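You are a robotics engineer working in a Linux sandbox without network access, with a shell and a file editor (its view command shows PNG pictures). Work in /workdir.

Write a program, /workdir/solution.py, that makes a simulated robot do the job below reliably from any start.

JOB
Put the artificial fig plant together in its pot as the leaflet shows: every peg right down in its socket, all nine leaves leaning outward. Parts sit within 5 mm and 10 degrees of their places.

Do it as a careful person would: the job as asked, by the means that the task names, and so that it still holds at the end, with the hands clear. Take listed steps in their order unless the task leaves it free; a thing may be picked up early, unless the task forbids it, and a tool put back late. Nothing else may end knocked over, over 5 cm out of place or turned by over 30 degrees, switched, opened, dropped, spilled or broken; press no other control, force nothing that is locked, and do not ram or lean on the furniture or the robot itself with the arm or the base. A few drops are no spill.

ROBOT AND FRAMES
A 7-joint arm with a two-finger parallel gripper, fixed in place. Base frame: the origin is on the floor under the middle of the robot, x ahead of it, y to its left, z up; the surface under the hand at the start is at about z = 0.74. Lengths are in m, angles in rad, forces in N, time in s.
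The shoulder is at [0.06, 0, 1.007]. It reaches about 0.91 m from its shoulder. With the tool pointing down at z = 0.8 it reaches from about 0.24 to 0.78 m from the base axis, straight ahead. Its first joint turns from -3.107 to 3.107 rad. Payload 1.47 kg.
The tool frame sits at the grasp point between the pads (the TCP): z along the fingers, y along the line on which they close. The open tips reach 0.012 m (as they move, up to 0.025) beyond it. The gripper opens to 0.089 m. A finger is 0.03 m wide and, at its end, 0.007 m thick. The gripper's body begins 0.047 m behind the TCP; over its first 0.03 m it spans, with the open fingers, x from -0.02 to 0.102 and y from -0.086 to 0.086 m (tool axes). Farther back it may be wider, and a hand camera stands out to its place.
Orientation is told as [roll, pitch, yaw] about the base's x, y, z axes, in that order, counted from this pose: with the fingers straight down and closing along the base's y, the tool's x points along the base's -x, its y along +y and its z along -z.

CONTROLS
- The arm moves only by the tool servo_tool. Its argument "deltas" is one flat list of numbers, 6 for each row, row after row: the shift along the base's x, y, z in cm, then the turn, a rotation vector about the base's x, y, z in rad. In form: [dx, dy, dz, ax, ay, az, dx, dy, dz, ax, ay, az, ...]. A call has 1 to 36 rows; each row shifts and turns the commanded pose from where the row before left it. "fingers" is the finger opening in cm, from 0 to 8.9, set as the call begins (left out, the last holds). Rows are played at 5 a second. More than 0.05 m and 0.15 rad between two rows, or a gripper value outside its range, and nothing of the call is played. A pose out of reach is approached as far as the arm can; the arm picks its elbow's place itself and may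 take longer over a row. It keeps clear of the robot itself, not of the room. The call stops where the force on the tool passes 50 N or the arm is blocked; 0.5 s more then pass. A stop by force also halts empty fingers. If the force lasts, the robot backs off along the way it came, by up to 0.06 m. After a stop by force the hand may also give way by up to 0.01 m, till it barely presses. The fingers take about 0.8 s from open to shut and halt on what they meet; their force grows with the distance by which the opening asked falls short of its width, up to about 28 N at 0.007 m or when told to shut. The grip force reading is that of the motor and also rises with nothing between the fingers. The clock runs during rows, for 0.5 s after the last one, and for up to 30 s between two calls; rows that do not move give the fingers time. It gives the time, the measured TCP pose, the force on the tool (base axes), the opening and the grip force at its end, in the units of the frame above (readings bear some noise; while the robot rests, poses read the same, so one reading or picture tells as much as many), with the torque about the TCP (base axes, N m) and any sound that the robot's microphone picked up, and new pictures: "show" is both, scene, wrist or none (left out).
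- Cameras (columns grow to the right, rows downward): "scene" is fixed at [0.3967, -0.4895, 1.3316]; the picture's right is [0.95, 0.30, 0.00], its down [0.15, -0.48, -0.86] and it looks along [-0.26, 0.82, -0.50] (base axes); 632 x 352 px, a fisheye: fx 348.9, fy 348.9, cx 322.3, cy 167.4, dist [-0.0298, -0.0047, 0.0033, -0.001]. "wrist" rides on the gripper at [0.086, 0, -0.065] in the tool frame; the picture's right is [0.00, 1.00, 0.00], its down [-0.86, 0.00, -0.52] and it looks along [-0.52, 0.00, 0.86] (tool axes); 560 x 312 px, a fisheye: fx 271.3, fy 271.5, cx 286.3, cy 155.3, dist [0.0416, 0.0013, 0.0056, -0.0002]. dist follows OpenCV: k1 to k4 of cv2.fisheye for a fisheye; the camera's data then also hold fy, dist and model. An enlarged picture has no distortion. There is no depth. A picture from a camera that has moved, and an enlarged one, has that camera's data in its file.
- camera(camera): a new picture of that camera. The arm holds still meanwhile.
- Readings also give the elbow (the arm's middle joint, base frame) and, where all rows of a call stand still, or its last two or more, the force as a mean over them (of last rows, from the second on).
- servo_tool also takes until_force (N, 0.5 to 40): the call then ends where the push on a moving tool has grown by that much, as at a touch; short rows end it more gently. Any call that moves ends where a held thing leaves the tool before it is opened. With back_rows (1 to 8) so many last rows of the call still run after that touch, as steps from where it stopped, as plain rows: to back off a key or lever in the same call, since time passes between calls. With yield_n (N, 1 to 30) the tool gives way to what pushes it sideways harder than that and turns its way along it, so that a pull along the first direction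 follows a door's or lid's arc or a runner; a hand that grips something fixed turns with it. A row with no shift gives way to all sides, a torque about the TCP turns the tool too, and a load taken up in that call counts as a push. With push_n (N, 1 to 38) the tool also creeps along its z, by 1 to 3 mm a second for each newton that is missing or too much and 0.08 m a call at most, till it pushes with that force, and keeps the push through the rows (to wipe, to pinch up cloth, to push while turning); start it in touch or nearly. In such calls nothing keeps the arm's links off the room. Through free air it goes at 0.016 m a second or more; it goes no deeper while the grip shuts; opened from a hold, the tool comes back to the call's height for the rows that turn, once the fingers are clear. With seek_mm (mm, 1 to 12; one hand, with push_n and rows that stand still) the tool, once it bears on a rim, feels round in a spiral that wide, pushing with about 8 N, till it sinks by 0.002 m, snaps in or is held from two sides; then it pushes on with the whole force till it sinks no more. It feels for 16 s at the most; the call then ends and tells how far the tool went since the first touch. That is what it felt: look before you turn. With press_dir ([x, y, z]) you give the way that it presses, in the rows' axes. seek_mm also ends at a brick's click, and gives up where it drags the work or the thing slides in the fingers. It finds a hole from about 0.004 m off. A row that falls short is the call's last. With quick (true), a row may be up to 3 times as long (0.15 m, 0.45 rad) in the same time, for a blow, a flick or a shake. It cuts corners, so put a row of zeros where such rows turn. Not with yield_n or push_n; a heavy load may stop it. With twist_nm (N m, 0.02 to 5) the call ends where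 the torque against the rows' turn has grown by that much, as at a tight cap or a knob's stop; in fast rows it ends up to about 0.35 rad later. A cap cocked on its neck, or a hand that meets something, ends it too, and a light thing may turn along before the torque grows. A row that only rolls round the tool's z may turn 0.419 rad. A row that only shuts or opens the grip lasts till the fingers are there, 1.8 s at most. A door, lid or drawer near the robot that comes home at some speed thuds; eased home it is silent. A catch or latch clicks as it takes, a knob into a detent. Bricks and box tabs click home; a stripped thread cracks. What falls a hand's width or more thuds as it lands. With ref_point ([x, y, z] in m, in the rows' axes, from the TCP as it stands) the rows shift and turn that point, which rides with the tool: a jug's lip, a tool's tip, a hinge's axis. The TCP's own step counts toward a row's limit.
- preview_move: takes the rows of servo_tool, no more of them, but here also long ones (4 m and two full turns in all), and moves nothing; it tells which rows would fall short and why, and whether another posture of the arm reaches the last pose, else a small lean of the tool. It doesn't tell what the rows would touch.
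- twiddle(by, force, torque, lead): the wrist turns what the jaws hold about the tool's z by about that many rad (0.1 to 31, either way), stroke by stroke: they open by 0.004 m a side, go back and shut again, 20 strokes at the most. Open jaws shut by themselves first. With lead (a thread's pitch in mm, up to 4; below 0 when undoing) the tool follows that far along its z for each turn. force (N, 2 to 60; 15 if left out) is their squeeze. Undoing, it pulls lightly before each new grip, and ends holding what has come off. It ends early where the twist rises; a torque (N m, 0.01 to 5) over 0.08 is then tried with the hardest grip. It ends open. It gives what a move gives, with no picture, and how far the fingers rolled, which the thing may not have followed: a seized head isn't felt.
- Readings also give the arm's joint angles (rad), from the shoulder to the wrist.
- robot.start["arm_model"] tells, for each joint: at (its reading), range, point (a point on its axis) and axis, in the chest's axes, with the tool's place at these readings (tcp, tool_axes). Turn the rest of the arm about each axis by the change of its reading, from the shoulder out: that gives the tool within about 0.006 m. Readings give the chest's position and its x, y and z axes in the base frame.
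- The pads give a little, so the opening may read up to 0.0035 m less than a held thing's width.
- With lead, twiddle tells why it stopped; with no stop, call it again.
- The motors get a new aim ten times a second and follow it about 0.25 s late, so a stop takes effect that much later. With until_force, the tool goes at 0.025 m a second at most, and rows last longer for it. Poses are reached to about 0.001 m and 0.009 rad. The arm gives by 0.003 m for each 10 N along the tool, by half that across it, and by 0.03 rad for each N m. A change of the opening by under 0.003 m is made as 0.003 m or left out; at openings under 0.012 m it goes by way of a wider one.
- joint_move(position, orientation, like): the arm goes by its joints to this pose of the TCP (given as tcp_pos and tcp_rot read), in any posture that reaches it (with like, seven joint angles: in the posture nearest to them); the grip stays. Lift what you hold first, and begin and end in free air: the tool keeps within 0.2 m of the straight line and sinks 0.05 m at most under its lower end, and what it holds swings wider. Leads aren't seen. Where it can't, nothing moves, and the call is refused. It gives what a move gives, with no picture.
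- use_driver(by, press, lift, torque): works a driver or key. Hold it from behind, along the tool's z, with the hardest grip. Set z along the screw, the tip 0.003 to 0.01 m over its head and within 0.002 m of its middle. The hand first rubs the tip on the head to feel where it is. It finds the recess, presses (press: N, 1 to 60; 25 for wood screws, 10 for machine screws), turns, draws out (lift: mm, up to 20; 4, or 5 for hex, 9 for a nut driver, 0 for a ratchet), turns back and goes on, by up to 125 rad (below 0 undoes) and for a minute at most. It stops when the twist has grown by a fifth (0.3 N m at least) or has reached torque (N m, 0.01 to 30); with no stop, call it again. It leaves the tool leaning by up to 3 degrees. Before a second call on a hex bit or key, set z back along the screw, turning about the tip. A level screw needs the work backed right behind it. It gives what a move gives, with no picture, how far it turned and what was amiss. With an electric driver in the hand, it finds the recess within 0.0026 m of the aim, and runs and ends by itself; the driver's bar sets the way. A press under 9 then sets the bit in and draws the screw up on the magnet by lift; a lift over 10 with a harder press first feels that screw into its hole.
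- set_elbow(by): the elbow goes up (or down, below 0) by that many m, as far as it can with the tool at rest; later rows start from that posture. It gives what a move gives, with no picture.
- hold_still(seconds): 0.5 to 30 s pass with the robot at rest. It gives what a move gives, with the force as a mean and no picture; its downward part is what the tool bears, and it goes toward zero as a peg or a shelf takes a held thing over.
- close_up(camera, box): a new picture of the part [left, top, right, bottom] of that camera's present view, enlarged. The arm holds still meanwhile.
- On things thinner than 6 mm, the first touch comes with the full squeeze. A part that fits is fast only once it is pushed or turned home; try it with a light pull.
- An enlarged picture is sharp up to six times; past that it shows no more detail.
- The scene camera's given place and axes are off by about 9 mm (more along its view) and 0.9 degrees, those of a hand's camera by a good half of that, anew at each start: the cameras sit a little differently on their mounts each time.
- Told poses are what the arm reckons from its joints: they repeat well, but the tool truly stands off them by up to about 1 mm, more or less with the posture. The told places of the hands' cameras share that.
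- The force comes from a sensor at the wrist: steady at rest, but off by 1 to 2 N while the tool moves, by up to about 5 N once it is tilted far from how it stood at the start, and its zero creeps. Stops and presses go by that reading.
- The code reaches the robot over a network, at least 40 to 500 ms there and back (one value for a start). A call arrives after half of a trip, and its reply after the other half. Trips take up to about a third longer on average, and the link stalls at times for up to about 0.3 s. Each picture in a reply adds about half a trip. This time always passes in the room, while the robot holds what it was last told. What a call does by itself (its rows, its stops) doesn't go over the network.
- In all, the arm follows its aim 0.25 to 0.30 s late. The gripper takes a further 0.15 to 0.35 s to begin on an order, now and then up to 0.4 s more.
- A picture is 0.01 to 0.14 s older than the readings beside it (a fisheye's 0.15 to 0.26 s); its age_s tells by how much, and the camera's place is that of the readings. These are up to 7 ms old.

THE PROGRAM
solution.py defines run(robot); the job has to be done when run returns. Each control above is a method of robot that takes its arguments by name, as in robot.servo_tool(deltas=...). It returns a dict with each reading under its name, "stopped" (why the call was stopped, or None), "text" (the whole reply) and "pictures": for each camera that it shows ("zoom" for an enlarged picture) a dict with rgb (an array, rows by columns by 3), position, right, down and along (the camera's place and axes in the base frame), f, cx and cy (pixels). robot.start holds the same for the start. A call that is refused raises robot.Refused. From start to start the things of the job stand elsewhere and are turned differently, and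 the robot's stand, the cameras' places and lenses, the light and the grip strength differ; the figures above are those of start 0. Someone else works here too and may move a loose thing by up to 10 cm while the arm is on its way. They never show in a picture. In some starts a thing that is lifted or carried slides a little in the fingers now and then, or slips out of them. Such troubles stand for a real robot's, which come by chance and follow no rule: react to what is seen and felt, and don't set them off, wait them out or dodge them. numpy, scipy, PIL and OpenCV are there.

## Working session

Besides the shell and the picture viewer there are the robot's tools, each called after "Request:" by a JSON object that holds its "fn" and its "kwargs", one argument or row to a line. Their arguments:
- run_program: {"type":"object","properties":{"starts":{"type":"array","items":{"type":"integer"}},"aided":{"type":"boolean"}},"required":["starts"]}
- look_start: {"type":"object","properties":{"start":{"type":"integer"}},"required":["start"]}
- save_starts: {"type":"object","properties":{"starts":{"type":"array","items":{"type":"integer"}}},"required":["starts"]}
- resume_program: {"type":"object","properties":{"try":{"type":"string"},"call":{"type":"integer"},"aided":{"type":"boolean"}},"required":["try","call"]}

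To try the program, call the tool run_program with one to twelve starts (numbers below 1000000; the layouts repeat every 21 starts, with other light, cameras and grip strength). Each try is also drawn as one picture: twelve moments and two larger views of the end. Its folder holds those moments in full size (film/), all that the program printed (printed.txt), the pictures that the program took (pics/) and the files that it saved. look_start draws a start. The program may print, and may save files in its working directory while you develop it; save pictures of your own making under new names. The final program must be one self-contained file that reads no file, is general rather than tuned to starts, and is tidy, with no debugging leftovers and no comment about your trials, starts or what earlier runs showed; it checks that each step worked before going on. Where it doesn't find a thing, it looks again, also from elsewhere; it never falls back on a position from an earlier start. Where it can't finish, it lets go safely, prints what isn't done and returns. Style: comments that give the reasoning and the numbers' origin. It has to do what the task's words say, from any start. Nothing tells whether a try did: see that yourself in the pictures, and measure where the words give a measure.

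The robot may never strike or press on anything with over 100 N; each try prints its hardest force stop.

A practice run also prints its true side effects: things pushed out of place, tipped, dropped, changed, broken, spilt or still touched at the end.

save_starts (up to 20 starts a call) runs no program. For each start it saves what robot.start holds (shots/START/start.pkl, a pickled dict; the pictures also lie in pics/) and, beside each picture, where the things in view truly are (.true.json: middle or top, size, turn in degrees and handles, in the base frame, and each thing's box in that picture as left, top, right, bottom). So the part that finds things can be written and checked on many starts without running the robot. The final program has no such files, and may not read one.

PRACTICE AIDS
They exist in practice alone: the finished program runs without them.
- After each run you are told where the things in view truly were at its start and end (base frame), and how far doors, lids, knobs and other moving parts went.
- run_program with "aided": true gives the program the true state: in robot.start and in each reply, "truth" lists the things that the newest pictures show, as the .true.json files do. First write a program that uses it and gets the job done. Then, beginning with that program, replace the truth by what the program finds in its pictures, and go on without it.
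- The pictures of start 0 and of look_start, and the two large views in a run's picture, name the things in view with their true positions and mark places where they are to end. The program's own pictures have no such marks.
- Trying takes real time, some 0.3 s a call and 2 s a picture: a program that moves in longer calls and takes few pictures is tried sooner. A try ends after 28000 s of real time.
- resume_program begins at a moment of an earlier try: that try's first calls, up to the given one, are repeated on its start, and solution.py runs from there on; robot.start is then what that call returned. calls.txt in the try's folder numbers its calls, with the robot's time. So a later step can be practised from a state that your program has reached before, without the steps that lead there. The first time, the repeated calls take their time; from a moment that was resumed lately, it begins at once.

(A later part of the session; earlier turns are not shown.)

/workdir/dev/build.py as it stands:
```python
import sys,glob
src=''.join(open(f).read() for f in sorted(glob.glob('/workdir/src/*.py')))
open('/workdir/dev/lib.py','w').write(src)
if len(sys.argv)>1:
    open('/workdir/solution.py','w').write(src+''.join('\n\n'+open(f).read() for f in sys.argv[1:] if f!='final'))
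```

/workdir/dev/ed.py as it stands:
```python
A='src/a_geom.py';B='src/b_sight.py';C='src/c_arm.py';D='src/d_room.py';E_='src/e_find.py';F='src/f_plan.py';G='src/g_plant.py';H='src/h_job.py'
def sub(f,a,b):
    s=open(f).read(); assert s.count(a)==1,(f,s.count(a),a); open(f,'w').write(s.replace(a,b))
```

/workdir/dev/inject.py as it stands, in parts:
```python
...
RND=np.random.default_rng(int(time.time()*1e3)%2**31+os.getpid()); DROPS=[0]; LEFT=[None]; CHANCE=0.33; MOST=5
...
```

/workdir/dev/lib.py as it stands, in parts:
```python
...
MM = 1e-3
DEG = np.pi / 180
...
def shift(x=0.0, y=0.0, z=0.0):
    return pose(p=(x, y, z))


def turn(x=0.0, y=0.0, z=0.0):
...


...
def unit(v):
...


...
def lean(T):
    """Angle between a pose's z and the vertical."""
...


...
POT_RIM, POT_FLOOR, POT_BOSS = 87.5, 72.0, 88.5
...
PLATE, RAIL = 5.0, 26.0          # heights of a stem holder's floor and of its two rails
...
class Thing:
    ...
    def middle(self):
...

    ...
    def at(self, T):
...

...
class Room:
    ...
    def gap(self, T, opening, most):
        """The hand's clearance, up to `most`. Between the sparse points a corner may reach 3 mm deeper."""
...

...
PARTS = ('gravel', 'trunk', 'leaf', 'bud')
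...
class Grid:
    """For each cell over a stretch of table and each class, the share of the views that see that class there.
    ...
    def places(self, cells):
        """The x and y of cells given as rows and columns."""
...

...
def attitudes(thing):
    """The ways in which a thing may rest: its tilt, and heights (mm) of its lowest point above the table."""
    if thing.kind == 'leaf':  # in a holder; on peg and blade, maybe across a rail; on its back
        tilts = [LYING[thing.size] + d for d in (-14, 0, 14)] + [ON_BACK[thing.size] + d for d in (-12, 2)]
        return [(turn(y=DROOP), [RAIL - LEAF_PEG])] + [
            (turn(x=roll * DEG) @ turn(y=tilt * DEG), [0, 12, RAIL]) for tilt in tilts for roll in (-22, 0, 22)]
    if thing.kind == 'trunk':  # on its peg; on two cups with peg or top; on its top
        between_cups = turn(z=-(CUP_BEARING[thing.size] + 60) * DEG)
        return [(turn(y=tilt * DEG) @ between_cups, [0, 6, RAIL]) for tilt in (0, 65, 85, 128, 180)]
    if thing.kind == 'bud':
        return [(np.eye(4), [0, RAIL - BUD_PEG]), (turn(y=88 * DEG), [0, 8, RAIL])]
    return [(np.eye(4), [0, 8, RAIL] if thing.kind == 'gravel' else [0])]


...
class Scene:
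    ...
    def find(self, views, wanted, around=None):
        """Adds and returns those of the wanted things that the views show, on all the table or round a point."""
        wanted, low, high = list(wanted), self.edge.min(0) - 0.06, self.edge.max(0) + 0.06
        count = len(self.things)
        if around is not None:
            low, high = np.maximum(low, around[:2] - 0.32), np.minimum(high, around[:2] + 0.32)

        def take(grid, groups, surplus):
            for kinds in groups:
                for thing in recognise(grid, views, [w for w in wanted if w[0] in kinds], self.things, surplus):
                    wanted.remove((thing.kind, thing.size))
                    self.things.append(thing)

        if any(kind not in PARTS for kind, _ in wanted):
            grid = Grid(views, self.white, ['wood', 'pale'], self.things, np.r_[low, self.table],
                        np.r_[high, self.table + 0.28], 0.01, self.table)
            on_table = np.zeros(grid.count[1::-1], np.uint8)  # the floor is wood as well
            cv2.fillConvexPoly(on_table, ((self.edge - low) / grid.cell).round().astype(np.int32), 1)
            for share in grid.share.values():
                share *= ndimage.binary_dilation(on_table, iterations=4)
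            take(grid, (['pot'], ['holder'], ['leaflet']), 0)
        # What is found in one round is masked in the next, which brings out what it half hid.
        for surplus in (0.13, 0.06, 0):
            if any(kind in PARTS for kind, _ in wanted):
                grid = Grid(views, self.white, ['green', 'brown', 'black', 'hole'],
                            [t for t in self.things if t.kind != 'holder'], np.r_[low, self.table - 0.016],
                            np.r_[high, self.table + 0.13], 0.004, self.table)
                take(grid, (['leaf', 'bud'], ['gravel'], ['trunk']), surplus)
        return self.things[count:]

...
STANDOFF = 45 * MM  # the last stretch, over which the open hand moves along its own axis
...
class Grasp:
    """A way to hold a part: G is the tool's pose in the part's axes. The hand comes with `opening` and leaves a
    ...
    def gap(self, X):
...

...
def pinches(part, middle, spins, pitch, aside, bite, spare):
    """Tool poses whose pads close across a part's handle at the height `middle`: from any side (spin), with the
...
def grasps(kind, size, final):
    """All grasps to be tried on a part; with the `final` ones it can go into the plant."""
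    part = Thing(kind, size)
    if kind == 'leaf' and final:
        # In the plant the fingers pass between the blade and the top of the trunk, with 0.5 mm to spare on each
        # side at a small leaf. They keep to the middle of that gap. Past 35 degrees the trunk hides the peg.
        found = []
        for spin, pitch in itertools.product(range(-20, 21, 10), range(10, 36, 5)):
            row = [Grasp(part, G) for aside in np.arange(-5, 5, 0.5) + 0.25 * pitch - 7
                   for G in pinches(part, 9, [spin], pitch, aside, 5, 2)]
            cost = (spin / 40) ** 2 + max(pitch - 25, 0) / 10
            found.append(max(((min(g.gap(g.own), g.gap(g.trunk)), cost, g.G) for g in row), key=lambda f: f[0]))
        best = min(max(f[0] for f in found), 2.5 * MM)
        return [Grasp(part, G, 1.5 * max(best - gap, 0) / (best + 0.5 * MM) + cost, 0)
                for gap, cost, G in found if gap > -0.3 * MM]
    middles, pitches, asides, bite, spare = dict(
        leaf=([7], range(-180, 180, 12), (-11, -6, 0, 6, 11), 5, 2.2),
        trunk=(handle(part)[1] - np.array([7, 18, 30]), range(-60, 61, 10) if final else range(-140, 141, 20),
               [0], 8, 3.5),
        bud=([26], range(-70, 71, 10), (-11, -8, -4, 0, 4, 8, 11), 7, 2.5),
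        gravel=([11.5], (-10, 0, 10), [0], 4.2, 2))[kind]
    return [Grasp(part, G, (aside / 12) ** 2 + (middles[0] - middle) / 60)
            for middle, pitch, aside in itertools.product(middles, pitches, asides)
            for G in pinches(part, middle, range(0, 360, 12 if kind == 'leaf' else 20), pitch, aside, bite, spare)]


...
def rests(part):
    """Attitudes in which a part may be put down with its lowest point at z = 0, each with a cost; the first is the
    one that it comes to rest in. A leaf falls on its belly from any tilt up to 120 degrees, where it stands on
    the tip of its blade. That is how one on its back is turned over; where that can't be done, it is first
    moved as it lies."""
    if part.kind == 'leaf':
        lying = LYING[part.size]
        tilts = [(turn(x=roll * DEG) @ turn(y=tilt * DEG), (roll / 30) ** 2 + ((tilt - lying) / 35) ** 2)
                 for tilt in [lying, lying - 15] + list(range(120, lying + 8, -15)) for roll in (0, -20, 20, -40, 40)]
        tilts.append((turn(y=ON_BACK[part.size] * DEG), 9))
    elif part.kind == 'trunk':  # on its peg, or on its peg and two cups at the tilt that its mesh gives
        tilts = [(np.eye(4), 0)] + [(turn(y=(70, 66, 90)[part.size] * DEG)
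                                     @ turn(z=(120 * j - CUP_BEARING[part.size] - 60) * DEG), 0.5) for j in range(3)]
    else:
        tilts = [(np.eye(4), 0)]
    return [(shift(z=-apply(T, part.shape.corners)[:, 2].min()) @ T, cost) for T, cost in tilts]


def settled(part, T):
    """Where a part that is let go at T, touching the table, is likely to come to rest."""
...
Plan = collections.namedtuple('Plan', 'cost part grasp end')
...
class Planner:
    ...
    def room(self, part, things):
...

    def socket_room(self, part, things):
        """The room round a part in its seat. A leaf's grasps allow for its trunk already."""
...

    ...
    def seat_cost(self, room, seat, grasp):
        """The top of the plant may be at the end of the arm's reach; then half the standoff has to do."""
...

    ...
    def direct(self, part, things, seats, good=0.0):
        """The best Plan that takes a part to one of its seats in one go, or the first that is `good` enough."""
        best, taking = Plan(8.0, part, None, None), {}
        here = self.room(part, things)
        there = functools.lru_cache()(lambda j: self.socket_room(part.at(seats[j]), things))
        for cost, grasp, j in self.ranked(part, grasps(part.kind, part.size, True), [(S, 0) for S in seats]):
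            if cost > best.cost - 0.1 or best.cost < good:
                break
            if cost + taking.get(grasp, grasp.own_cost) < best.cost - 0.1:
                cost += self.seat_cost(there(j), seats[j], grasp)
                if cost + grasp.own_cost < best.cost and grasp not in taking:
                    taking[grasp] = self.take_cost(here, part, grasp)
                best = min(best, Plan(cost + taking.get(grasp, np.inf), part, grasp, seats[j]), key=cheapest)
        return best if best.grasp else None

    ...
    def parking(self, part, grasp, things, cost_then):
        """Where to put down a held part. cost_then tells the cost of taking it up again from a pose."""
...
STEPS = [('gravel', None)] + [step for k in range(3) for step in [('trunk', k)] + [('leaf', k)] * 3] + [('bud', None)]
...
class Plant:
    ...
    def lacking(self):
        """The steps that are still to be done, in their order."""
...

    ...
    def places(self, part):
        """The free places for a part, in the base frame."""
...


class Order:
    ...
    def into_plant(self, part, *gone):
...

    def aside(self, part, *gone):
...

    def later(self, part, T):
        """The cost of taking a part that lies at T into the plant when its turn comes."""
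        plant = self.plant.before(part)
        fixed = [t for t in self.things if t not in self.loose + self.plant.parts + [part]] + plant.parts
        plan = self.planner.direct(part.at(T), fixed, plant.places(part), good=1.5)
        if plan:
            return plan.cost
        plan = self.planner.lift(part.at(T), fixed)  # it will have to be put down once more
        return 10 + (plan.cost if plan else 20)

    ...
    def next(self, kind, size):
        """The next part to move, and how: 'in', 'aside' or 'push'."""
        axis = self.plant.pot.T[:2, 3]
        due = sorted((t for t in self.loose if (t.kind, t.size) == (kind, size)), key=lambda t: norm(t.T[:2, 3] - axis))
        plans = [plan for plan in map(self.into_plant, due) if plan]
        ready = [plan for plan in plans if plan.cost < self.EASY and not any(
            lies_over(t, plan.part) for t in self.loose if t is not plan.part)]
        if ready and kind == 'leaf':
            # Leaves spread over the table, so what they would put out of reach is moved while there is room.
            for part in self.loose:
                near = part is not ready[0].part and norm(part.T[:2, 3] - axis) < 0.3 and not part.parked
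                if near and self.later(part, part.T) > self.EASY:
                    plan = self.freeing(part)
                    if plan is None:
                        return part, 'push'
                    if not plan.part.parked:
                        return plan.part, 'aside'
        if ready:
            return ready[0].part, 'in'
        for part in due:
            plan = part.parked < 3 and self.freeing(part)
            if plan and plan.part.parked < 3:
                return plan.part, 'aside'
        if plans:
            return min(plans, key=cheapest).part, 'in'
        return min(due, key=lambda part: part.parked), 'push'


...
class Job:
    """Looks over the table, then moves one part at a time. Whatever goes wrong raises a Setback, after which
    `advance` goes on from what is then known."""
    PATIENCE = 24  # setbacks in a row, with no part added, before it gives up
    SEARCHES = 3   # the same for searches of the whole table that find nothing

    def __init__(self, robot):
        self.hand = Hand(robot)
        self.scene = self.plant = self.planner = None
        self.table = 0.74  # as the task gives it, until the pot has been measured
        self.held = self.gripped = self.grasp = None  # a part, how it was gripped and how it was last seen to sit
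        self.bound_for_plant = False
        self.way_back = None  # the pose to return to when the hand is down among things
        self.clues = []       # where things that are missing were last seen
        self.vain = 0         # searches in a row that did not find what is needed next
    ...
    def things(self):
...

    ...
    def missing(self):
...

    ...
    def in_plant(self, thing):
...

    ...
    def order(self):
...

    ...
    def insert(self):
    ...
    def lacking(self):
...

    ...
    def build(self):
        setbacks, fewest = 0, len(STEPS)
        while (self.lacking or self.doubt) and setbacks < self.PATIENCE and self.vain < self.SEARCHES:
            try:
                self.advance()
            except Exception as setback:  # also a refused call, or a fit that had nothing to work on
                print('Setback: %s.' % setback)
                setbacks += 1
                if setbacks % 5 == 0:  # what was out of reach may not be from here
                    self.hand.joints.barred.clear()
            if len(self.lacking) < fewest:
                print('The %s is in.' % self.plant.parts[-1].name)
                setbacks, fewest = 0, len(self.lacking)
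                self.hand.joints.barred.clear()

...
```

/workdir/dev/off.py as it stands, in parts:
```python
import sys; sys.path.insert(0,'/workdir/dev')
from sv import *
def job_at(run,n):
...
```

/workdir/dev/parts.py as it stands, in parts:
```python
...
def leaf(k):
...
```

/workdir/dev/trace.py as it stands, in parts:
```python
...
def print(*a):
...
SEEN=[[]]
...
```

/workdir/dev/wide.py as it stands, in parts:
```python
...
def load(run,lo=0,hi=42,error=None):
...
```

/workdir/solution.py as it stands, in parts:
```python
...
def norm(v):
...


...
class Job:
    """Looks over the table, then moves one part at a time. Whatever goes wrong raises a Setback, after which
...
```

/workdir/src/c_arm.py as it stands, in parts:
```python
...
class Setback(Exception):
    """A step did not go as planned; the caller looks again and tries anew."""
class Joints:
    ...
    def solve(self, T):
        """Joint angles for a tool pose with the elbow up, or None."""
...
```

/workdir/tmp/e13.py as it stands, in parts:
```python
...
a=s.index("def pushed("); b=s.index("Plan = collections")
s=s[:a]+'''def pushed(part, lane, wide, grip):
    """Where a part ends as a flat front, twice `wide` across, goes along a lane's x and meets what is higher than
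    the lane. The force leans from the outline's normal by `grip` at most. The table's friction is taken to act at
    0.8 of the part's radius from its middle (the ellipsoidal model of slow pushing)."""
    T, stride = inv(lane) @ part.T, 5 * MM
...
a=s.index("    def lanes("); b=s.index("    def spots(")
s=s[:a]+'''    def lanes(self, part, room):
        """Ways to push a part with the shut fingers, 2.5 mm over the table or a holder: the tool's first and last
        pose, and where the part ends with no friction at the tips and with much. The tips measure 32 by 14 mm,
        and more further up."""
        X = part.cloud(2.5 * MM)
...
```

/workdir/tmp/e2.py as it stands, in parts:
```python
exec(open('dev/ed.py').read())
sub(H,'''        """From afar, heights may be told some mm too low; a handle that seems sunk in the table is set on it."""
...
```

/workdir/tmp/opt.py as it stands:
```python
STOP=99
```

View /workdir/tmp/a.png

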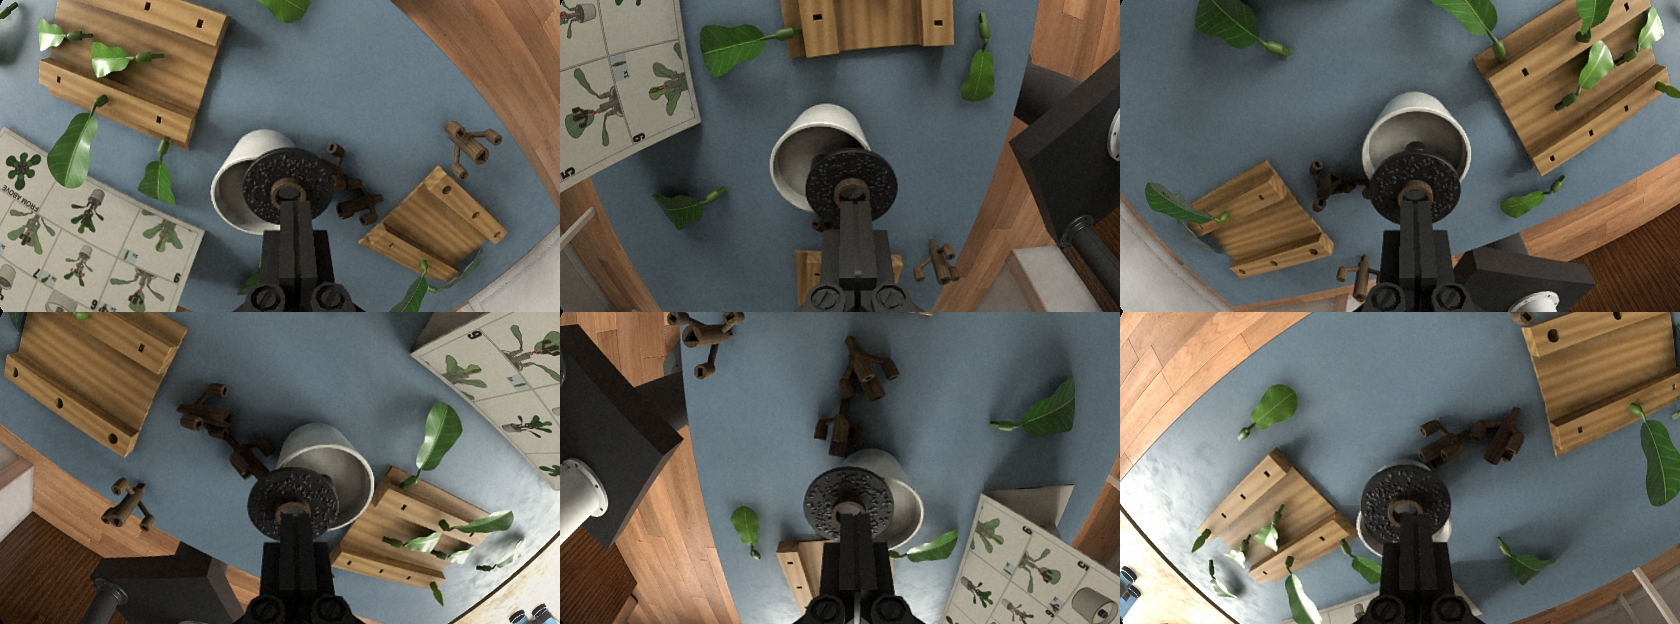

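```bash
cd /workdir && cat > tmp/e3.py <<'E'
exec(open('dev/ed.py').read())
sub(E_,'''    return [(np.eye(4), [0, 8, RAIL] if thing.kind == 'gravel' else [0])]''',
'''    return [(np.eye(4), [0, 8, RAIL, POT_RIM] if thing.kind == 'gravel' else [0])]''')
sub(E_,'''        # What is found in one round is masked in the next, which brings out what it half hid.
        for surplus in (0.13, 0.06, 0):
            if any(kind in PARTS for kind, _ in wanted):
                grid = Grid(views, self.white, ['green', 'brown', 'black', 'hole'],
                            [t for t in self.things if t.kind != 'holder'], np.r_[low, self.table - 0.016],
''','''        # What is found in one round is masked in the next, which brings out what it half hid. Not so what a part
        # may lie on: the holders, and in the last round the pot, if the gravel is still missing.
        for surplus in (0.13, 0.06, 0):
            if any(kind in PARTS for kind, _ in wanted):
                under = ['holder'] + ['pot'] * (not surplus and ('gravel', None) in wanted)
                grid = Grid(views, self.white, ['green', 'brown', 'black', 'hole'],
                            [t for t in self.things if t.kind not in under], np.r_[low, self.table - 0.016],
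''')
E
python tmp/e3.py && python dev/build.py && cat > tmp/g4.py <<'E'
import sys; sys.path.insert(0,'/workdir/dev')
from off import *
vs0,w=load('046_start150',114,307)
for k in range(0,30,6):
    vs=vs0[k:k+6]
    j=job_at('046_start150',307); t0=time.time()
    r=j.scene.find(vs,j.missing(),np.array([0.35,0.41,0.76]))
    print(len(vs),[(t.name,t.middle.round(3),round(lean(t.T)/DEG),round(t.agreement,2),round(t.score,2)) for t in r],time.time()-t0)
    if r: o=j.order(); print(o.next('gravel',None)[1], o.into_plant(r[0]) and o.into_plant(r[0]).cost)
E
python tmp/g4.py
```

```text
6 [('gravel bed', array([0.351, 0.408, 0.836]), 2, np.float64(0.92), np.float64(0.48))] 2.166093587875366
in 0.10754268467729566
6 [('gravel bed', array([0.351, 0.409, 0.836]), 2, np.float64(0.93), np.float64(0.22))] 1.1687853336334229
in 0.04615978039325953
6 [('gravel bed', array([0.351, 0.409, 0.836]), 1, np.float64(0.93), np.float64(0.24))] 0.5272822380065918
in 0.04554308234080905
6 [('gravel bed', array([0.352, 0.409, 0.836]), 1, np.float64(0.93), np.float64(0.21))] 0.5104165077209473
in 0.04592515928985568
6 [('gravel bed', array([0.351, 0.408, 0.836]), 2, np.float64(0.96), np.float64(0.24))] 0.7579724788665771
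in 0.0461511181940836
```

```bash
cd /workdir; cat dev/inject.py; cat dev/opt.py; awk 'length>120' src/*.py
```

```text
# ---- development only: the fingers let go in mid-carry, to exercise the recovery
RND=np.random.default_rng(int(time.time()*1e3)%2**31+os.getpid()); DROPS=[0]; LEFT=[None]; CHANCE=0.33; MOST=5
_pinch=Job.pinch; _move=Job.move; _search=Job.search
def pinch(self,part,grasp):
    LEFT[0]=RND.uniform(0.03,0.5) if DROPS[0]<MOST and RND.random()<CHANCE else None
    return _pinch(self,part,grasp)
def move(self,T,posture=None,**how):
    if self.held and LEFT[0] is not None and 'until_force' not in how:
        h=self.hand; d=apart(h.T,T)[0]
        if d>LEFT[0]:
            f=LEFT[0]/d; LEFT[0]=None; DROPS[0]+=1
            if posture is None: _move(self,between(h.T,T,f))
            else:
                q=h.q+(posture-h.q)*f; _move(self,h.joints.forward(q)[0],q)
            pot=self.plant.pot.T[:2,3]; m=self.held.middle
            print('DROP %s at %s h %.2f inland %.2f axis %.2f'%(self.held.name,m[:2].round(2).tolist(),m[2]-self.table,inside(self.scene.edge,m),norm(m[:2]-pot)))
            h.grip(self.grasp.width+12*MM); h.grip(0)
            return _move(self,h.T,rest=1)
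        LEFT[0]-=d
    return _move(self,T,posture,**how)
Job.pinch=pinch; Job.move=move; Job.SEARCHES=1
import sys,pickle,subprocess,os
# usage: opt.py STOP [statefile] [python edits on d]
s='STOP=%s\n'%sys.argv[1]
if len(sys.argv)>2:
    d=pickle.load(open(sys.argv[2],'rb'))
    import os; D=os.path.dirname(sys.argv[2]); d['call']=int(sys.argv[2].split('_')[-1][:-4])
    st=pickle.load(open(D+'/start0.pkl','rb')) if os.path.exists(D+'/start0.pkl') else pickle.load(open(D+'/wide.pkl','rb'))['start']
    d['start0']={k:v for k,v in st.items() if k not in('pictures','truth','text')}
    if len(sys.argv)>3: exec(sys.argv[3])
    s+='STATE=%r\n'%pickle.dumps(d)
open('tmp/opt.py','w').write(s)
subprocess.run('python dev/build.py dev/aid.py dev/trace.py tmp/opt.py '+os.environ.get('EXTRA',''),shell=True)
```

```bash
cd /workdir && python - <<'E'
s=open('dev/inject.py').read()
s=s.replace("LEFT[0]=RND.uniform(0.03,0.5) if DROPS[0]<MOST and RND.random()<CHANCE else None",
"""SEEN[part.kind]+=1; LEFT[0]=None
    if part.kind=='bud' and SEEN['bud']==1: LEFT[0]=0.2
    if part.kind=='gravel' and SEEN['gravel']==1: LEFT[0]=norm((part.T-self.plant.pot.T)[:2,3])+0.1""")
s=s.replace("_pinch=Job.pinch;","SEEN=collections.Counter(); _pinch=Job.pinch;")
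open('dev/inject2.py','w').write(s)
E
EXTRA=dev/inject2.py python dev/opt.py 99; wc -l solution.py
```

```text
2645 solution.py
```

Request:
{"fn": "run_program", "kwargs": {
  "starts": [151,152],
  "aided": true
}}

```text
start 151: the program ran to its end; ended at 1978 s after 1268 calls; force stops 0; side effects: none; picture: runs/047_start151/film.png
truly, at the start (base frame, m): white plant pot middle [0.545, 0.135, 0.784], turned 37.0 degrees; gravel bed middle [0.553, -0.032, 0.748], turned 91.0 degrees; long trunk piece middle [0.37, 0.052, 0.782], turned -136.0 degrees; large plastic leaf middle [0.585, 0.266, 0.797], turned 2.0 degrees; large plastic leaf middle [0.582, 0.354, 0.797], turned 2.0 degrees; large plastic leaf middle [0.575, 0.547, 0.744], turned 144.0 degrees; medium trunk piece middle [0.754, 0.403, 0.777], turned 169.0 degrees; medium plastic leaf middle [0.615, -0.138, 0.744], turned -160.0 degrees; medium plastic leaf middle [0.554, -0.283, 0.8], turned -6.0 degrees; medium plastic leaf middle [0.545, -0.362, 0.8], turned -6.0 degrees; short trunk piece middle [0.337, 0.61, 0.764], turned 130.0 degrees; small plastic leaf middle [0.472, -0.09, 0.744], turned 6.0 degrees; small plastic leaf middle [0.527, -0.21, 0.759], turned 9.0 degrees; small plastic leaf middle [0.415, -0.299, 0.797], turned -6.0 degrees; plastic bud middle [0.381, -0.36, 0.784], turned -96.0 degrees; stem holder middle [0.464, -0.273, 0.753], turned -96.0 degrees
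truly, at the end (base frame, m): white plant pot middle [0.545, 0.135, 0.784], turned 37.0 degrees; gravel bed middle [0.546, 0.136, 0.82], turned 147.0 degrees; long trunk piece middle [0.553, 0.141, 0.851], turned 36.0 degrees; large plastic leaf middle [0.618, 0.189, 0.909], turned 36.0 degrees; large plastic leaf middle [0.463, 0.171, 0.909], turned 156.0 degrees; large plastic leaf middle [0.555, 0.046, 0.909], turned -84.0 degrees; medium trunk piece middle [0.54, 0.131, 0.91], turned 35.0 degrees; medium plastic leaf middle [0.608, 0.106, 0.967], turned -25.0 degrees; medium plastic leaf middle [0.54, 0.205, 0.967], turned 95.0 degrees; medium plastic leaf middle [0.489, 0.096, 0.967], turned -145.0 degrees; short trunk piece middle [0.546, 0.129, 0.961], turned -87.0 degrees; small plastic leaf middle [0.549, 0.085, 1.011], turned -87.0 degrees; small plastic leaf middle [0.5, 0.158, 1.011], turned 153.0 degrees; small plastic leaf middle [0.588, 0.163, 1.011], turned 33.0 degrees; plastic bud middle [0.546, 0.136, 1.013], turned -35.0 degrees
925 DROP bud at [0.44, -0.34] h 0.23 inland 0.16 axis 0.49
929 Setback: the bud slipped out of the fingers.
978 Setback: the bud had to be pushed free.
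1028 Setback: the bud had to be pushed free.
1081 Setback: the bud had to be pushed free.
1131 Setback: the bud had to be pushed free.
1179 Setback: the bud had to be pushed free.
1226 Setback: the bud had to be pushed free.
1278 Setback: the bud had to be pushed free.
1317 Setback: the bud had to be pushed free.
1363 Setback: the bud had to be pushed free.
1409 Setback: the bud had to be pushed free.
1457 Setback: the bud had to be pushed free.
1503 Setback: the bud had to be pushed free.
1551 Setback: the bud had to be pushed free.
1601 Setback: the bud had to be pushed free.
1648 Setback: the bud had to be pushed free.
1694 Setback: the bud had to be pushed free.
1743 Setback: the bud had to be pushed free.
1789 Setback: the bud had to be pushed free.
1834 Setback: the bud had to be pushed free.
1978 The plant is complete.
lacking 0 cpu 238 MB 302 229

start 152: the program ran to its end; ended at 3604 s after 2349 calls; force stops 0; side effects: fig leaf21 is still touched; picture: runs/047_start152/film.png
truly, at the start (base frame, m): white plant pot middle [0.445, 0.411, 0.784], turned -30.0 degrees; gravel bed middle [0.305, 0.322, 0.748], turned 8.0 degrees; long trunk piece middle [-0.054, 0.586, 0.782], turned 112.0 degrees; large plastic leaf middle [0.347, 0.562, 0.744], turned 157.0 degrees; large plastic leaf middle [0.192, 0.75, 0.797], turned 45.0 degrees; large plastic leaf middle [0.129, 0.812, 0.797], turned 45.0 degrees; medium trunk piece middle [0.059, 0.438, 0.777], turned 97.0 degrees; medium plastic leaf middle [0.604, 0.337, 0.8], turned 42.0 degrees; medium plastic leaf middle [0.657, 0.277, 0.8], turned 42.0 degrees; medium plastic leaf middle [0.71, 0.218, 0.8], turned 42.0 degrees; short trunk piece middle [0.014, 0.73, 0.778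], turned -27.0 degrees; small plastic leaf middle [0.443, 0.26, 0.747], turned -7.0 degrees; small plastic leaf middle [0.485, 0.115, 0.745], turned -20.0 degrees; small plastic leaf middle [0.629, 0.18, 0.749], turned -53.0 degrees; plastic bud middle [0.599, 0.097, 0.784], turned -48.0 degrees
truly, at the end (base frame, m): white plant pot middle [0.531, 0.453, 0.784], turned -25.0 degrees; gravel bed middle [0.531, 0.454, 0.82], turned 95.0 degrees; long trunk piece middle [0.539, 0.45, 0.851], turned -26.0 degrees; large plastic leaf middle [0.524, 0.543, 0.909], turned 94.0 degrees; large plastic leaf middle [0.612, 0.415, 0.909], turned -26.0 degrees; large plastic leaf middle [0.456, 0.403, 0.909], turned -146.0 degrees; medium trunk piece middle [0.531, 0.446, 0.91], turned 94.0 degrees; medium plastic leaf middle [0.535, 0.384, 0.967], turned -86.0 degrees; medium plastic leaf middle [0.468, 0.484, 0.967], turned 154.0 degrees; medium plastic leaf middle [0.588, 0.493, 0.967], turned 34.0 degrees; short trunk piece middle [0.526, 0.45, 0.961], turned -146.0 degrees; small plastic leaf middle [0.528, 0.504, 1.011], turned 94.0 degrees; small plastic leaf middle [0.079, 0.535, 1.12], turned 115.0 degrees; small plastic leaf middle [0.577, 0.431, 1.011], turned -26.0 degrees; plastic bud middle [0.6, 0.098, 0.784], turned -48.0 degrees; stem holder middle [0.117, 0.676, 0.753], turned -45.0 degrees
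187 Setback: the plant is not where it was.
192 DROP gravel bed at [0.43, 0.42] h 0.13 inland 0.27 axis 0.02
196 Setback: the gravel bed slipped out of the fingers.
230 Setback: the pot had moved.
600 Setback: no free way for the hand.
914 Setback: no free way for the hand.
914 Setback: the medium leaf cannot go in as it is held.
1300 Setback: the small leaf had to be pushed free.
1457 Setback: the small leaf had to be pushed free.
1603 Setback: the small leaf had to be pushed free.
1774 Setback: the small leaf had to be pushed free.
1927 Setback: the small leaf had to be pushed free.
2084 Setback: the small leaf had to be pushed free.
2251 Setback: the small leaf had to be pushed free.
2421 Setback: the small leaf had to be pushed free.
2596 Setback: the small leaf had to be pushed free.
2773 Setback: the small leaf had to be pushed free.
2954 Setback: the small leaf had to be pushed free.
3170 Setback: not where it was: small leaf.
3208 Setback: not where it was: small leaf.
3250 Setback: not where it was: small leaf.
3292 Setback: not where it was: small leaf.
3597 Setback: not found: small leaf.
3604 Not done. Still to be put in: small leaf, bud
lacking 2 cpu 512 MB 353 299
```

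```bash
cd /workdir; python dev/build.py final; dev/lg 047_start152 "PUSH|TAKE small|LET_GO|PARK" 120 | tail -24; dev/lg 047_start152 "truth small" 120 | awk '{print $6,$7}' | uniq | tail -24 | tr '\n' ' '; echo; dev/lg 047_start151 "PUSH|TAKE bud" 120; for r in runs/046_start14[5-9] runs/042_start13[4-9] runs/047*; do echo $r $(wc -l < $r/calls.txt) $(stat -c %y $r/calls.txt | cut -c12-19) $(stat -c %y $r/solution.py | cut -c12-19); done
```

```text
2623.5 #1710 TAKE small leaf [ 0.64 -0.015 0.748] tilt 63 False
2645.1 #1726 PARK
2661.7 #1732 LET_GO 0.0203
2666.0 #1735 TAKE small leaf [0.68 0.071 0.75 ] tilt 61 False
2681.3 #1749 PARK
2698.2 #1755 LET_GO 0.0203
2702.5 #1758 TAKE small leaf [0.659 0.05 0.75 ] tilt 61 False
2724.3 #1775 PARK
2747.6 #1783 LET_GO 0.0203
2751.9 #1786 PUSH small leaf [0.2 0.47 0.75] tilt 61
2820.7 #1829 TAKE small leaf [0.229 0.434 0.748] tilt 62 False
2841.3 #1845 PARK
2855.5 #1850 LET_GO 0.0203
2859.9 #1853 TAKE small leaf [0.199 0.47 0.75 ] tilt 61 False
2879.7 #1867 PARK
2891.6 #1872 LET_GO 0.0203
2896.1 #1875 TAKE small leaf [0.2 0.47 0.75] tilt 61 False
2911.5 #1889 PARK
2923.4 #1894 LET_GO 0.0203
2927.8 #1897 PUSH small leaf [0.2 0.469 0.75 ] tilt 61
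3158.4 #2052 PUSH small leaf [0.553 0.503 0.768] tilt 146
3191.5 #2071 PUSH small leaf [0.545 0.512 0.784] tilt 145
3230.1 #2094 PUSH small leaf [0.547 0.508 0.778] tilt 145
3273.1 #2119 PUSH small leaf [0.549 0.503 0.764] tilt 143
leaf [0.425,0.254,1.011] leaf [0.424,0.254,0.962] leaf [0.534,0.227,1.042] leaf [0.542,0.337,1.14] leaf [0.513,0.445,1.042] leaf [0.389,0.435,1.041] leaf [0.336,0.319,1.042] leaf [0.277,0.409,1.006] leaf [0.264,0.345,0.976] leaf [0.383,0.294,0.983] leaf [0.581,0.157,0.962] leaf [0.645,0.213,0.962] leaf [0.724,0.185,0.963] leaf [0.74,0.102,0.963] leaf [0.675,0.048,0.962] leaf [0.597,0.075,0.962] leaf [0.401,0.071,0.962] leaf [0.483,0.049,0.962] leaf [0.542,0.109,0.962] leaf [0.52,0.189,0.964] leaf [0.439,0.212,0.961] leaf [0.379,0.152,0.963] leaf [0.343,0.396,0.999] leaf [0.079,0.535,1.12] 
 901.0 #632 TAKE bud [ 0.381 -0.362 0.761] tilt 3 True
 947.4 #671 PUSH bud [ 0.427 -0.323 0.748] tilt 87
 999.2 #703 PUSH bud [ 0.408 -0.377 0.749] tilt 88
1048.8 #734 PUSH bud [ 0.404 -0.555 0.746] tilt 89
1100.4 #761 PUSH bud [ 0.415 -0.539 0.747] tilt 89
1150.7 #789 PUSH bud [ 0.423 -0.52 0.747] tilt 89
1197.7 #815 PUSH bud [ 0.461 -0.511 0.747] tilt 87
1245.0 #842 PUSH bud [ 0.474 -0.494 0.747] tilt 88
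1295.2 #870 PUSH bud [ 0.483 -0.479 0.747] tilt 88
1335.1 #895 PUSH bud [ 0.513 -0.458 0.747] tilt 88
1382.1 #922 PUSH bud [ 0.523 -0.442 0.747] tilt 88
1428.2 #948 PUSH bud [ 0.568 -0.419 0.747] tilt 87
1475.9 #975 PUSH bud [ 0.584 -0.403 0.747] tilt 87
1522.0 #1001 PUSH bud [ 0.601 -0.388 0.747] tilt 88
1570.5 #1028 PUSH bud [ 0.605 -0.372 0.747] tilt 88
1618.5 #1056 PUSH bud [ 0.647 -0.36 0.747] tilt 89
1664.9 #1078 PUSH bud [ 0.64 -0.341 0.748] tilt 90
1714.0 #1105 PUSH bud [ 0.658 -0.301 0.747] tilt 88
1760.7 #1131 PUSH bud [ 0.656 -0.252 0.747] tilt 89
1806.6 #1157 PUSH bud [ 0.652 -0.242 0.749] tilt 92
1856.9 #1189 TAKE bud [ 0.635 -0.221 0.747] tilt 89 False
1902.2 #1220 TAKE bud [ 0.63 -0.18 0.757] tilt 0 True
runs/046_start145 1039 00:00:00 05:56:37
runs/046_start146 923 00:00:00 05:56:12
runs/046_start147 1195 00:00:00 05:56:12
runs/046_start148 1470 00:00:00 05:56:37
runs/046_start149 1508 00:00:00 05:56:13
runs/042_start134 1014 00:00:00 04:02:07
runs/042_start135 895 00:00:00 04:02:36
runs/042_start136 1277 00:00:00 04:02:05
runs/042_start137 1494 00:00:00 04:02:36
runs/042_start138 1220 00:00:00 04:02:36
runs/042_start139 816 00:00:00 04:02:34
runs/047_start151 1268 00:00:00 07:01:20
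runs/047_start152 2339 00:00:00 07:01:20
```

```bash
cd /workdir && ls runs/047_start152 | grep state | sed 's/state_//; s/.pkl//' | sort -n | tr '\n' ' '; cat > tmp/g5.py <<'E'
import sys; sys.path.insert(0,'/workdir/dev')
from off import *
j=job_at('047_start152',1786); P=j.planner
part=[t for t in j.things if t.kind=='leaf' and not j.in_plant(t)][0]
seat=j.plant.places(part)[0]; things=[t for t in j.things if t is not part]; room=P.socket_room(part.at(seat),things); J=j.hand.joints
print(seat.round(3))
for g in grasps('leaf',2,True):
    T=seat@g.G; qs=[J.solve(E) for E in (T,T@shift(z=-STANDOFF/2),shift(*seat[:3,2]*STANDOFF/2)@T,T@shift(z=-STANDOFF))]
    print(round(g.cost,1),T[:3,3].round(3),T[:3,2].round(2),[q is not None for q in qs],round(room.gap(T,g.release,0.01)/MM,1),P.seat_cost(room,seat,g))
E
timeout 100 python tmp/g5.py; grep -n "def solve" -B2 -A42 src/c_arm.py
```

```text
100 119 138 143 171 186 205 239 272 302 338 371 402 423 433 462 496 536 573 604 623 633 664 701 737 772 798 824 848 880 904 926 949 975 998 1020 1042 1076 1099 1125 1152 1183 1206 1228 1250 1284 1308 1330 1352 1386 1410 1434 1458 1489 1514 1540 1567 1599 1625 1648 1676 1710 1735 1758 1786 1807 1829 1853 1875 1897 2052 2071 2094 2119 2338 [[-0.832  0.554  0.001  0.509]
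 [-0.554 -0.832 -0.002  0.439]
 [-0.    -0.002  1.     0.979]
 [ 0.     0.     0.     1.   ]]
0.9 [0.515 0.443 1.009] [-0.15 -0.09 -0.98] [False, False, False, False] 5.1 inf
0.5 [0.515 0.443 1.009] [-0.22 -0.14 -0.97] [False, False, False, False] 2.2 inf
0.2 [0.516 0.443 1.008] [-0.29 -0.19 -0.94] [False, False, False, False] -1.0 inf
0.0 [0.516 0.444 1.008] [-0.35 -0.23 -0.91] [False, False, False, False] -4.5 inf
0.5 [0.517 0.444 1.008] [-0.42 -0.28 -0.87] [False, False, False, False] -11.5 inf
1.2 [0.517 0.444 1.008] [-0.48 -0.32 -0.82] [False, False, False, False] -20.5 inf
32-        return pose(R, t) @ self.tool, np.array(points), np.array(axes)
33-
34:    def solve(self, T):
35-        """Joint angles for a tool pose with the elbow up, or None."""
36-        if any(np.less(apart(T, barred), (0.05, 12 * DEG)).all() for barred in self.barred):
37-            return None
38-        q = np.array([bearing(T[:3, 3] - 0.25 * T[:3, 2] - self.points[1]), 0.2, 0, 1.7, 0, 1.3, 0])
39-        R = self.forward(q)[0][:3, :3]
40-        axis = np.cross(R[:, 2], T[:3, 2])
41-        R = rot(unit(axis) * np.arctan2(norm(axis), R[:, 2] @ T[:3, 2])) @ R
42-        q[6] = np.arctan2(T[:3, 0] @ R[:, 1], T[:3, 0] @ R[:, 0])
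43-        found = self.track(T, q, 5)
44-        if found is None and abs(q[6]) > 2.4:  # near the last joint's end: try its other end
45-            found = self.track(T, np.r_[q[:6], -q[6]], 5)
46-        return found
47-
48-    def track(self, T, q, pulls=0):
49-        """Joint angles for a tool pose by the least change from q, as the servo takes them, or None. The first
50-        `pulls` steps also draw the elbow upright."""
51-        if norm(T[:3, 3] - 0.25 * T[:3, 2] - self.points[1]) > 0.74:  # the wrist is beyond the stretched arm
52-            return None
53-        q = np.clip(q, self.low, self.high)
54-        for count in range(40):
55-            now, points, axes = self.forward(q)
56-            miss = np.r_[T[:3, 3] - now[:3, 3], 0.3 * cv2.Rodrigues(T[:3, :3] @ now[:3, :3].T)[0][:, 0]]
57-            if norm(miss) < 0.5 * MM and count > pulls:
58-                return q
59-            J = np.r_[np.cross(axes, now[:3, 3] - points).T, 0.3 * axes.T]
60-            wish = np.array([0, 0, -0.4 * q[2] * (count < pulls), 0, 0, 0, 0])
61-            for _ in range(2):  # a joint at its end is left out and the others make up for it
62-                step = wish + J.T @ np.linalg.solve(J @ J.T + 1e-4 * np.eye(6), miss - J @ wish)
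63-                stuck = (q >= self.high) & (step > 0) | (q <= self.low) & (step < 0)
64-                if not stuck.any():
65-                    break
66-                J[:, stuck] = 0
67-            q = np.clip(q + step * min(1, 0.5 / (np.abs(step).max() + 1e-9)), self.low, self.high)
68-        return None
69-
70-    def links(self, q):
71-        """Centres of balls, 0.06 m in radius, that cover the arm from the elbow to the wrist."""
72-        tool, points, axes = self.forward(q)
73-        bend = points[4] - axes[4] * ((points[4] - points[3]) @ axes[4])
74-        chain = [points[3], bend, points[4], apply(tool, UP * -0.25)]
75-        return np.concatenate([np.linspace(a, b, n) for a, b, n in zip(chain, chain[1:], (2, 7, 3))])
76-
```

```bash
cd /workdir && cp -r src src_bak_047 && cat > tmp/e4.py <<'E'
exec(open('dev/ed.py').read())
sub(F,"bud=([26], range(-70, 71, 10), (-11,","bud=([26], range(-90, 91, 10), (-11,")
sub(F,'''    else:
        tilts = [(np.eye(4), 0)]
    return [(shift(z=-apply''','''    else:  # a bud that cannot be stood on its peg is laid down again, pointing another way
        tilts = [(np.eye(4), 0)] + [(turn(y=-88 * DEG), 5)] * (part.kind == 'bud')
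    return [(shift(z=-apply''')
sub(G,'''        for part in due:
            plan = part.parked < 3''','''        if not plans and not self.attainable(due[0]):
            raise Setback('the socket for the %s is out of reach' % due[0].name)
        for part in due:
            plan = part.parked < 3''')
sub(G,'''    def later(self, part, T):
''','''    def attainable(self, part):
        """Whether the hand can get to a free place for this part at all, however the part may be laid."""
        rooms = [(self.planner.socket_room(part.at(place), self.plant.parts), place) for place in self.plant.places(part)]
        return any(self.planner.seat_cost(room, place, grasp) < np.inf
                   for grasp in grasps(part.kind, part.size, True)[::-1] for room, place in rooms)

    def later(self, part, T):
''')
sub(G,'''        rooms = [(self.planner.socket_room(part.at(place), self.plant.parts), place) for place in self.plant.places(part)]
        return any(self.planner.seat_cost(room, place, grasp) < np.inf
                   for grasp in grasps(part.kind, part.size, True)[::-1] for room, place in rooms)
''','''        for place in self.plant.places(part):
            room = self.planner.socket_room(part.at(place), [self.plant.pot] + self.plant.parts)
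            if any(self.planner.seat_cost(room, place, g) < np.inf for g in grasps(part.kind, part.size, True)):
                return True
        return False
''')
E
python tmp/e4.py && python dev/build.py && cat > tmp/g6.py <<'E'
import sys; sys.path.insert(0,'/workdir/dev')
from off import *
for n in (671,734,789,870,1001):
    j=job_at('047_start151',n); t0=time.time(); part,how=j.order().next(*j.lacking[0]); o=j.order(); a=o.aside(part)
    print(n,how,a and (round(a.cost,1),round(lean(a.end)/DEG)),round(time.time()-t0,1),flush=True)
    if a and n in (734,870):
        j.things.remove(part); end=j.planner.parking(part,a.grasp,j.things,lambda T:o.later(part,T))
        print('   park',end is not None and (end[:3,3].round(2),end[:3,2].round(2),o.later(part,end)),round(time.time()-t0,1),flush=True)
E
cat > tmp/g7.py <<'E'
import sys; sys.path.insert(0,'/workdir/dev')
from off import *
j=job_at('047_start152',1786); P=j.planner; J=j.hand.joints
try: print(j.order().next(*j.lacking[0]))
except Setback as e: print(e)
part=[t for t in j.things if t.kind=='leaf' and not j.in_plant(t)][0]; seat=j.plant.places(part)[0]
g=grasps('leaf',2,True)[0]
for d in (0,.005,.01,.015,.02,.03,.04): 
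    T=shift(*-unit(seat[:3,3]*(1,1,0))*d)@seat@g.G; print(d,[J.solve(E) is not None for E in (T,T@shift(z=-STANDOFF/2))])
for pitch in (-5,0,5,10):
    row=[Grasp(part,G) for aside in np.arange(-5,5,0.5)+0.25*pitch-7 for G in pinches(part,9,[0],pitch,aside,5,2)]
    b=max(row,key=lambda g:min(g.gap(g.own),g.gap(g.trunk))); T=seat@b.G
    print(pitch,round(b.gap(b.own)/MM,2),round(b.gap(b.trunk)/MM,2),b.own_cost,[J.solve(E) is not None for E in (T,T@shift(z=-STANDOFF/2))])
E
(timeout 80 python tmp/g6.py & timeout 80 python tmp/g7.py; wait); grep -n "class Hand" -A22 src/c_arm.py
```

```text
the socket for the small leaf is out of reach
0 [False, False]
0.005 [False, False]
0.01 [True, False]
0.015 [True, False]
0.02 [True, True]
0.03 [True, True]
0.04 [True, True]
-5 -1.05 -1.38 inf [True, True]
0 -0.88 -0.65 inf [True, True]
5 -0.37 -0.45 1.8297912606986029 [True, True]
10 0.1 -0.17 1.2838886536413165 [False, False]
671 push None 1.5
734 aside (np.float64(6.2), 88) 7.2
   park (array([ 0.63, -0.28,  0.75]), array([-0.5 , -0.87,  0.03]), np.float64(3.6764780331760583)) 18.9
789 aside (np.float64(5.0), 88) 1.1
870 aside (np.float64(5.0), 88) 1.0
   park (array([ 0.65, -0.28,  0.75]), array([-0.5 , -0.87,  0.03]), np.float64(3.6764780331760583)) 12.3
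1001 aside (np.float64(5.0), 88) 1.1
92:class Hand:
93-    """Moves the tool and takes pictures. T is the tool's pose: the joint readings are coarse (0.7 mm), so it
94-    comes from the camera's place in the last picture and the shifts commanded since."""
95-
96-    def __init__(self, robot):
97-        self.robot, self.reply = robot, robot.start
98-        self.joints = Joints(robot.start)
99-        self.mount = self.told_mount = MOUNT  # the camera's pose on the tool: truly, and as the pictures' data have it
100-        self.lens = View(robot.start['pictures']['wrist'], self)
101-        self.read_mount([self.lens])
102-
103-    @property
104-    def opening(self):
105-        return self.reply['width']
106-
107-    @property
108-    def q(self):
109-        return np.array(self.reply['joint angles'])
110-
111-    @property
112-    def force(self):
113-        return np.array(self.reply['wrist_force'])
114-
```

```bash
cd /workdir && cat > tmp/e5.py <<'E'
exec(open('dev/ed.py').read())
sub(F,'''        # side at a small leaf. They keep to the middle of that gap. Past 35 degrees the trunk hides the peg.
        found = []
        for spin, pitch in itertools.product(range(-20, 21, 10), range(10, 36, 5)):
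''','''        # side at a small leaf. They keep to the middle of that gap. Past 35 degrees the trunk hides the peg. The
        # top tier may be at the end of the arm's reach; there the tool may stand at 5 degrees, though it rubs.
        found = []
        for spin, pitch in [*itertools.product(range(-20, 21, 10), range(10, 36, 5))] + [(0, 5)] * (size == 2):
''')
sub(F,'''            found.append(max(((min(g.gap(g.own), g.gap(g.trunk)), cost, g.G) for g in row), key=lambda f: f[0]))
''','''            gap, G = max(((min(g.gap(g.own), g.gap(g.trunk)), g.G) for g in row), key=lambda f: f[0])
            if gap > -(0.3 if pitch > 5 else 0.5) * MM:
                found.append((gap, cost, G))
''')
sub(F,'''        return [Grasp(part, G, 1.5 * max(best - gap, 0) / (best + 0.5 * MM) + cost, 0)
                for gap, cost, G in found if gap > -0.3 * MM]
''','''        return [Grasp(part, G, 1.5 * max(best - gap, 0) / (best + 0.5 * MM) + cost, 0) for gap, cost, G in found]
''')
sub(F,"best, taking = Plan(8.0, part, None, None), {}","best, taking = Plan(9.5, part, None, None), {}")
sub(H,'''    PATIENCE = 24  # setbacks in a row, with no part added, before it gives up
    SEARCHES = 3   # the same for searches of the whole table that find nothing
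''','''    PATIENCE = 24    # setbacks in a row, with no part added, before it gives up
    SEARCHES = 3     # the same for searches of the whole table that find nothing
    ENDURANCE = 900  # the same in seconds: three such searches, or about 15 times what a part should take
''')
sub(H,'''        setbacks, fewest = 0, len(STEPS)
        while (self.lacking or self.doubt) and setbacks < self.PATIENCE and self.vain < self.SEARCHES:
''','''        setbacks, fewest, since = 0, len(STEPS), self.hand.time
        while ((self.lacking or self.doubt) and setbacks < self.PATIENCE and self.vain < self.SEARCHES
               and self.hand.time < since + self.ENDURANCE):
''')
sub(H,"setbacks, fewest = 0, len(self.lacking)","setbacks, fewest, since = 0, len(self.lacking), self.hand.time")
sub(C,'''    @property
    def opening(self):
''','''    @property
    def time(self):
        return self.reply['time']

    @property
    def opening(self):
''')
E
python tmp/e5.py && python dev/build.py && grep -n "self.reply\b.*=" src/*.py; grep -n "reply\['time'\]\|\['time'\]" dev/trace.py | head -3; cat > tmp/g8.py <<'E'
import sys; sys.path.insert(0,'/workdir/dev')
from off import *
print([(round(g.cost,2),round(float(g.own_cost),2),round(np.degrees(np.arccos(-g.G[2,2])))) for g in grasps('leaf',2,True)], [len(grasps('leaf',k,True)) for k in range(3)])
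for n in (798,848,880,904,1786):
    j=job_at('047_start152',n); t0=time.time(); o=j.order(); part,how=o.next(*j.lacking[0]); d=o.into_plant(part)
    print(n,len(j.lacking),how,d and round(d.cost,1),round(time.time()-t0,1),j.hand.time,flush=True)
    if n==1786:
        a=o.aside(part); j.things.remove(part); end=j.planner.parking(part,a.grasp,j.things,lambda T:o.later(part,T))
        print('   park',end is not None and (end[:3,3].round(2),o.later(part,settled(part,end))),round(time.time()-t0,1),flush=True)
E
timeout 90 python tmp/g8.py; awk 'length>120' src/*.py
```

```text
src/c_arm.py:97:        self.robot, self.reply = robot, robot.start
src/c_arm.py:121:        self.reply = reply
[(np.float64(0.88), 0.0, 10), (np.float64(0.52), 0.0, 15), (np.float64(0.15), 0.0, 20), (np.float64(0.0), 0.0, 25), (np.float64(0.51), 0.0, 30), (np.float64(1.22), 0.0, 35), (np.float64(1.41), 1.09, 5)] [28, 6, 7]
798 2 aside None 0.4 0.0
848 2 in 5.3 0.2 0.0
880 2 aside None 0.1 0.0
904 2 aside 6.5 0.3 0.0
1786 2 in 6.5 0.3 0.0
   park (array([0.2 , 0.47, 0.75]), np.float64(5.291103090222789)) 6.7
```

```bash
cd /workdir && sed -i 's/Plan(9.5, part/Plan(8.0, part/' src/f_plan.py && grep -n "time'" dev/trace.py dev/aid.py | cut -c1-200 | head -4; sed -n 118,130p src/c_arm.py; grep -n "self.note\|self.heed\|self\.[a-z_]*(self.robot\." src/c_arm.py; python dev/build.py final && python -c "
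import ast;s=open('solution.py').read();ast.parse(s);import solution;print(len(s.splitlines()))"; grep -n -i "truth\|DROP\|pickle\|open(" solution.py | head; cp solution.py tmp/final_048.py; cp -r src src_bak_048
```

```text
dev/trace.py:5:    j=JOB[0]; t=j.hand.reply.get('time',0) if j else 0
dev/trace.py:10:    if not str(a[0]).endswith(' is in.'): _print('%.0f'%JOB[0].hand.reply.get('time',0),*a)

    def note(self, reply, aim, rested):
        """Takes in a reply, and tells whether the tool got to its aim. Without a rest it may still be lagging."""
        self.reply = reply
        within = (5 * MM, 0.03) if rested else (15 * MM, 0.12)
        arrived = not reply['stopped'] and np.less(apart(told_pose(reply), aim), within).all()
        self.T = aim if arrived else told_pose(reply)
        return arrived

    def go(self, T, step=0.045, swing=0.14, rest=0, opening=None, **how):
        """Goes straight to a pose in rows of the servo, then stands for `rest` rows."""
        distance, angle = apart(self.T, T)
        count = int(np.ceil(max(distance / step, angle / swing) - 1e-6))
136:            if not self.note(self.robot.servo_tool(deltas=rows(part), **how), part[-1], part[-1] is part[-2]):
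151:        return self.note(self.robot.joint_move(position=T[:3, 3].tolist(), orientation=angles.tolist(),
2483
2468:                drop = self.held.cloud(7 * MM)[:, 2].min() - self.table + 5 * MM
2469:                self.move(shift(z=-drop) @ self.hand.T, step=4 * MM, rest=1, until_force=3)
```

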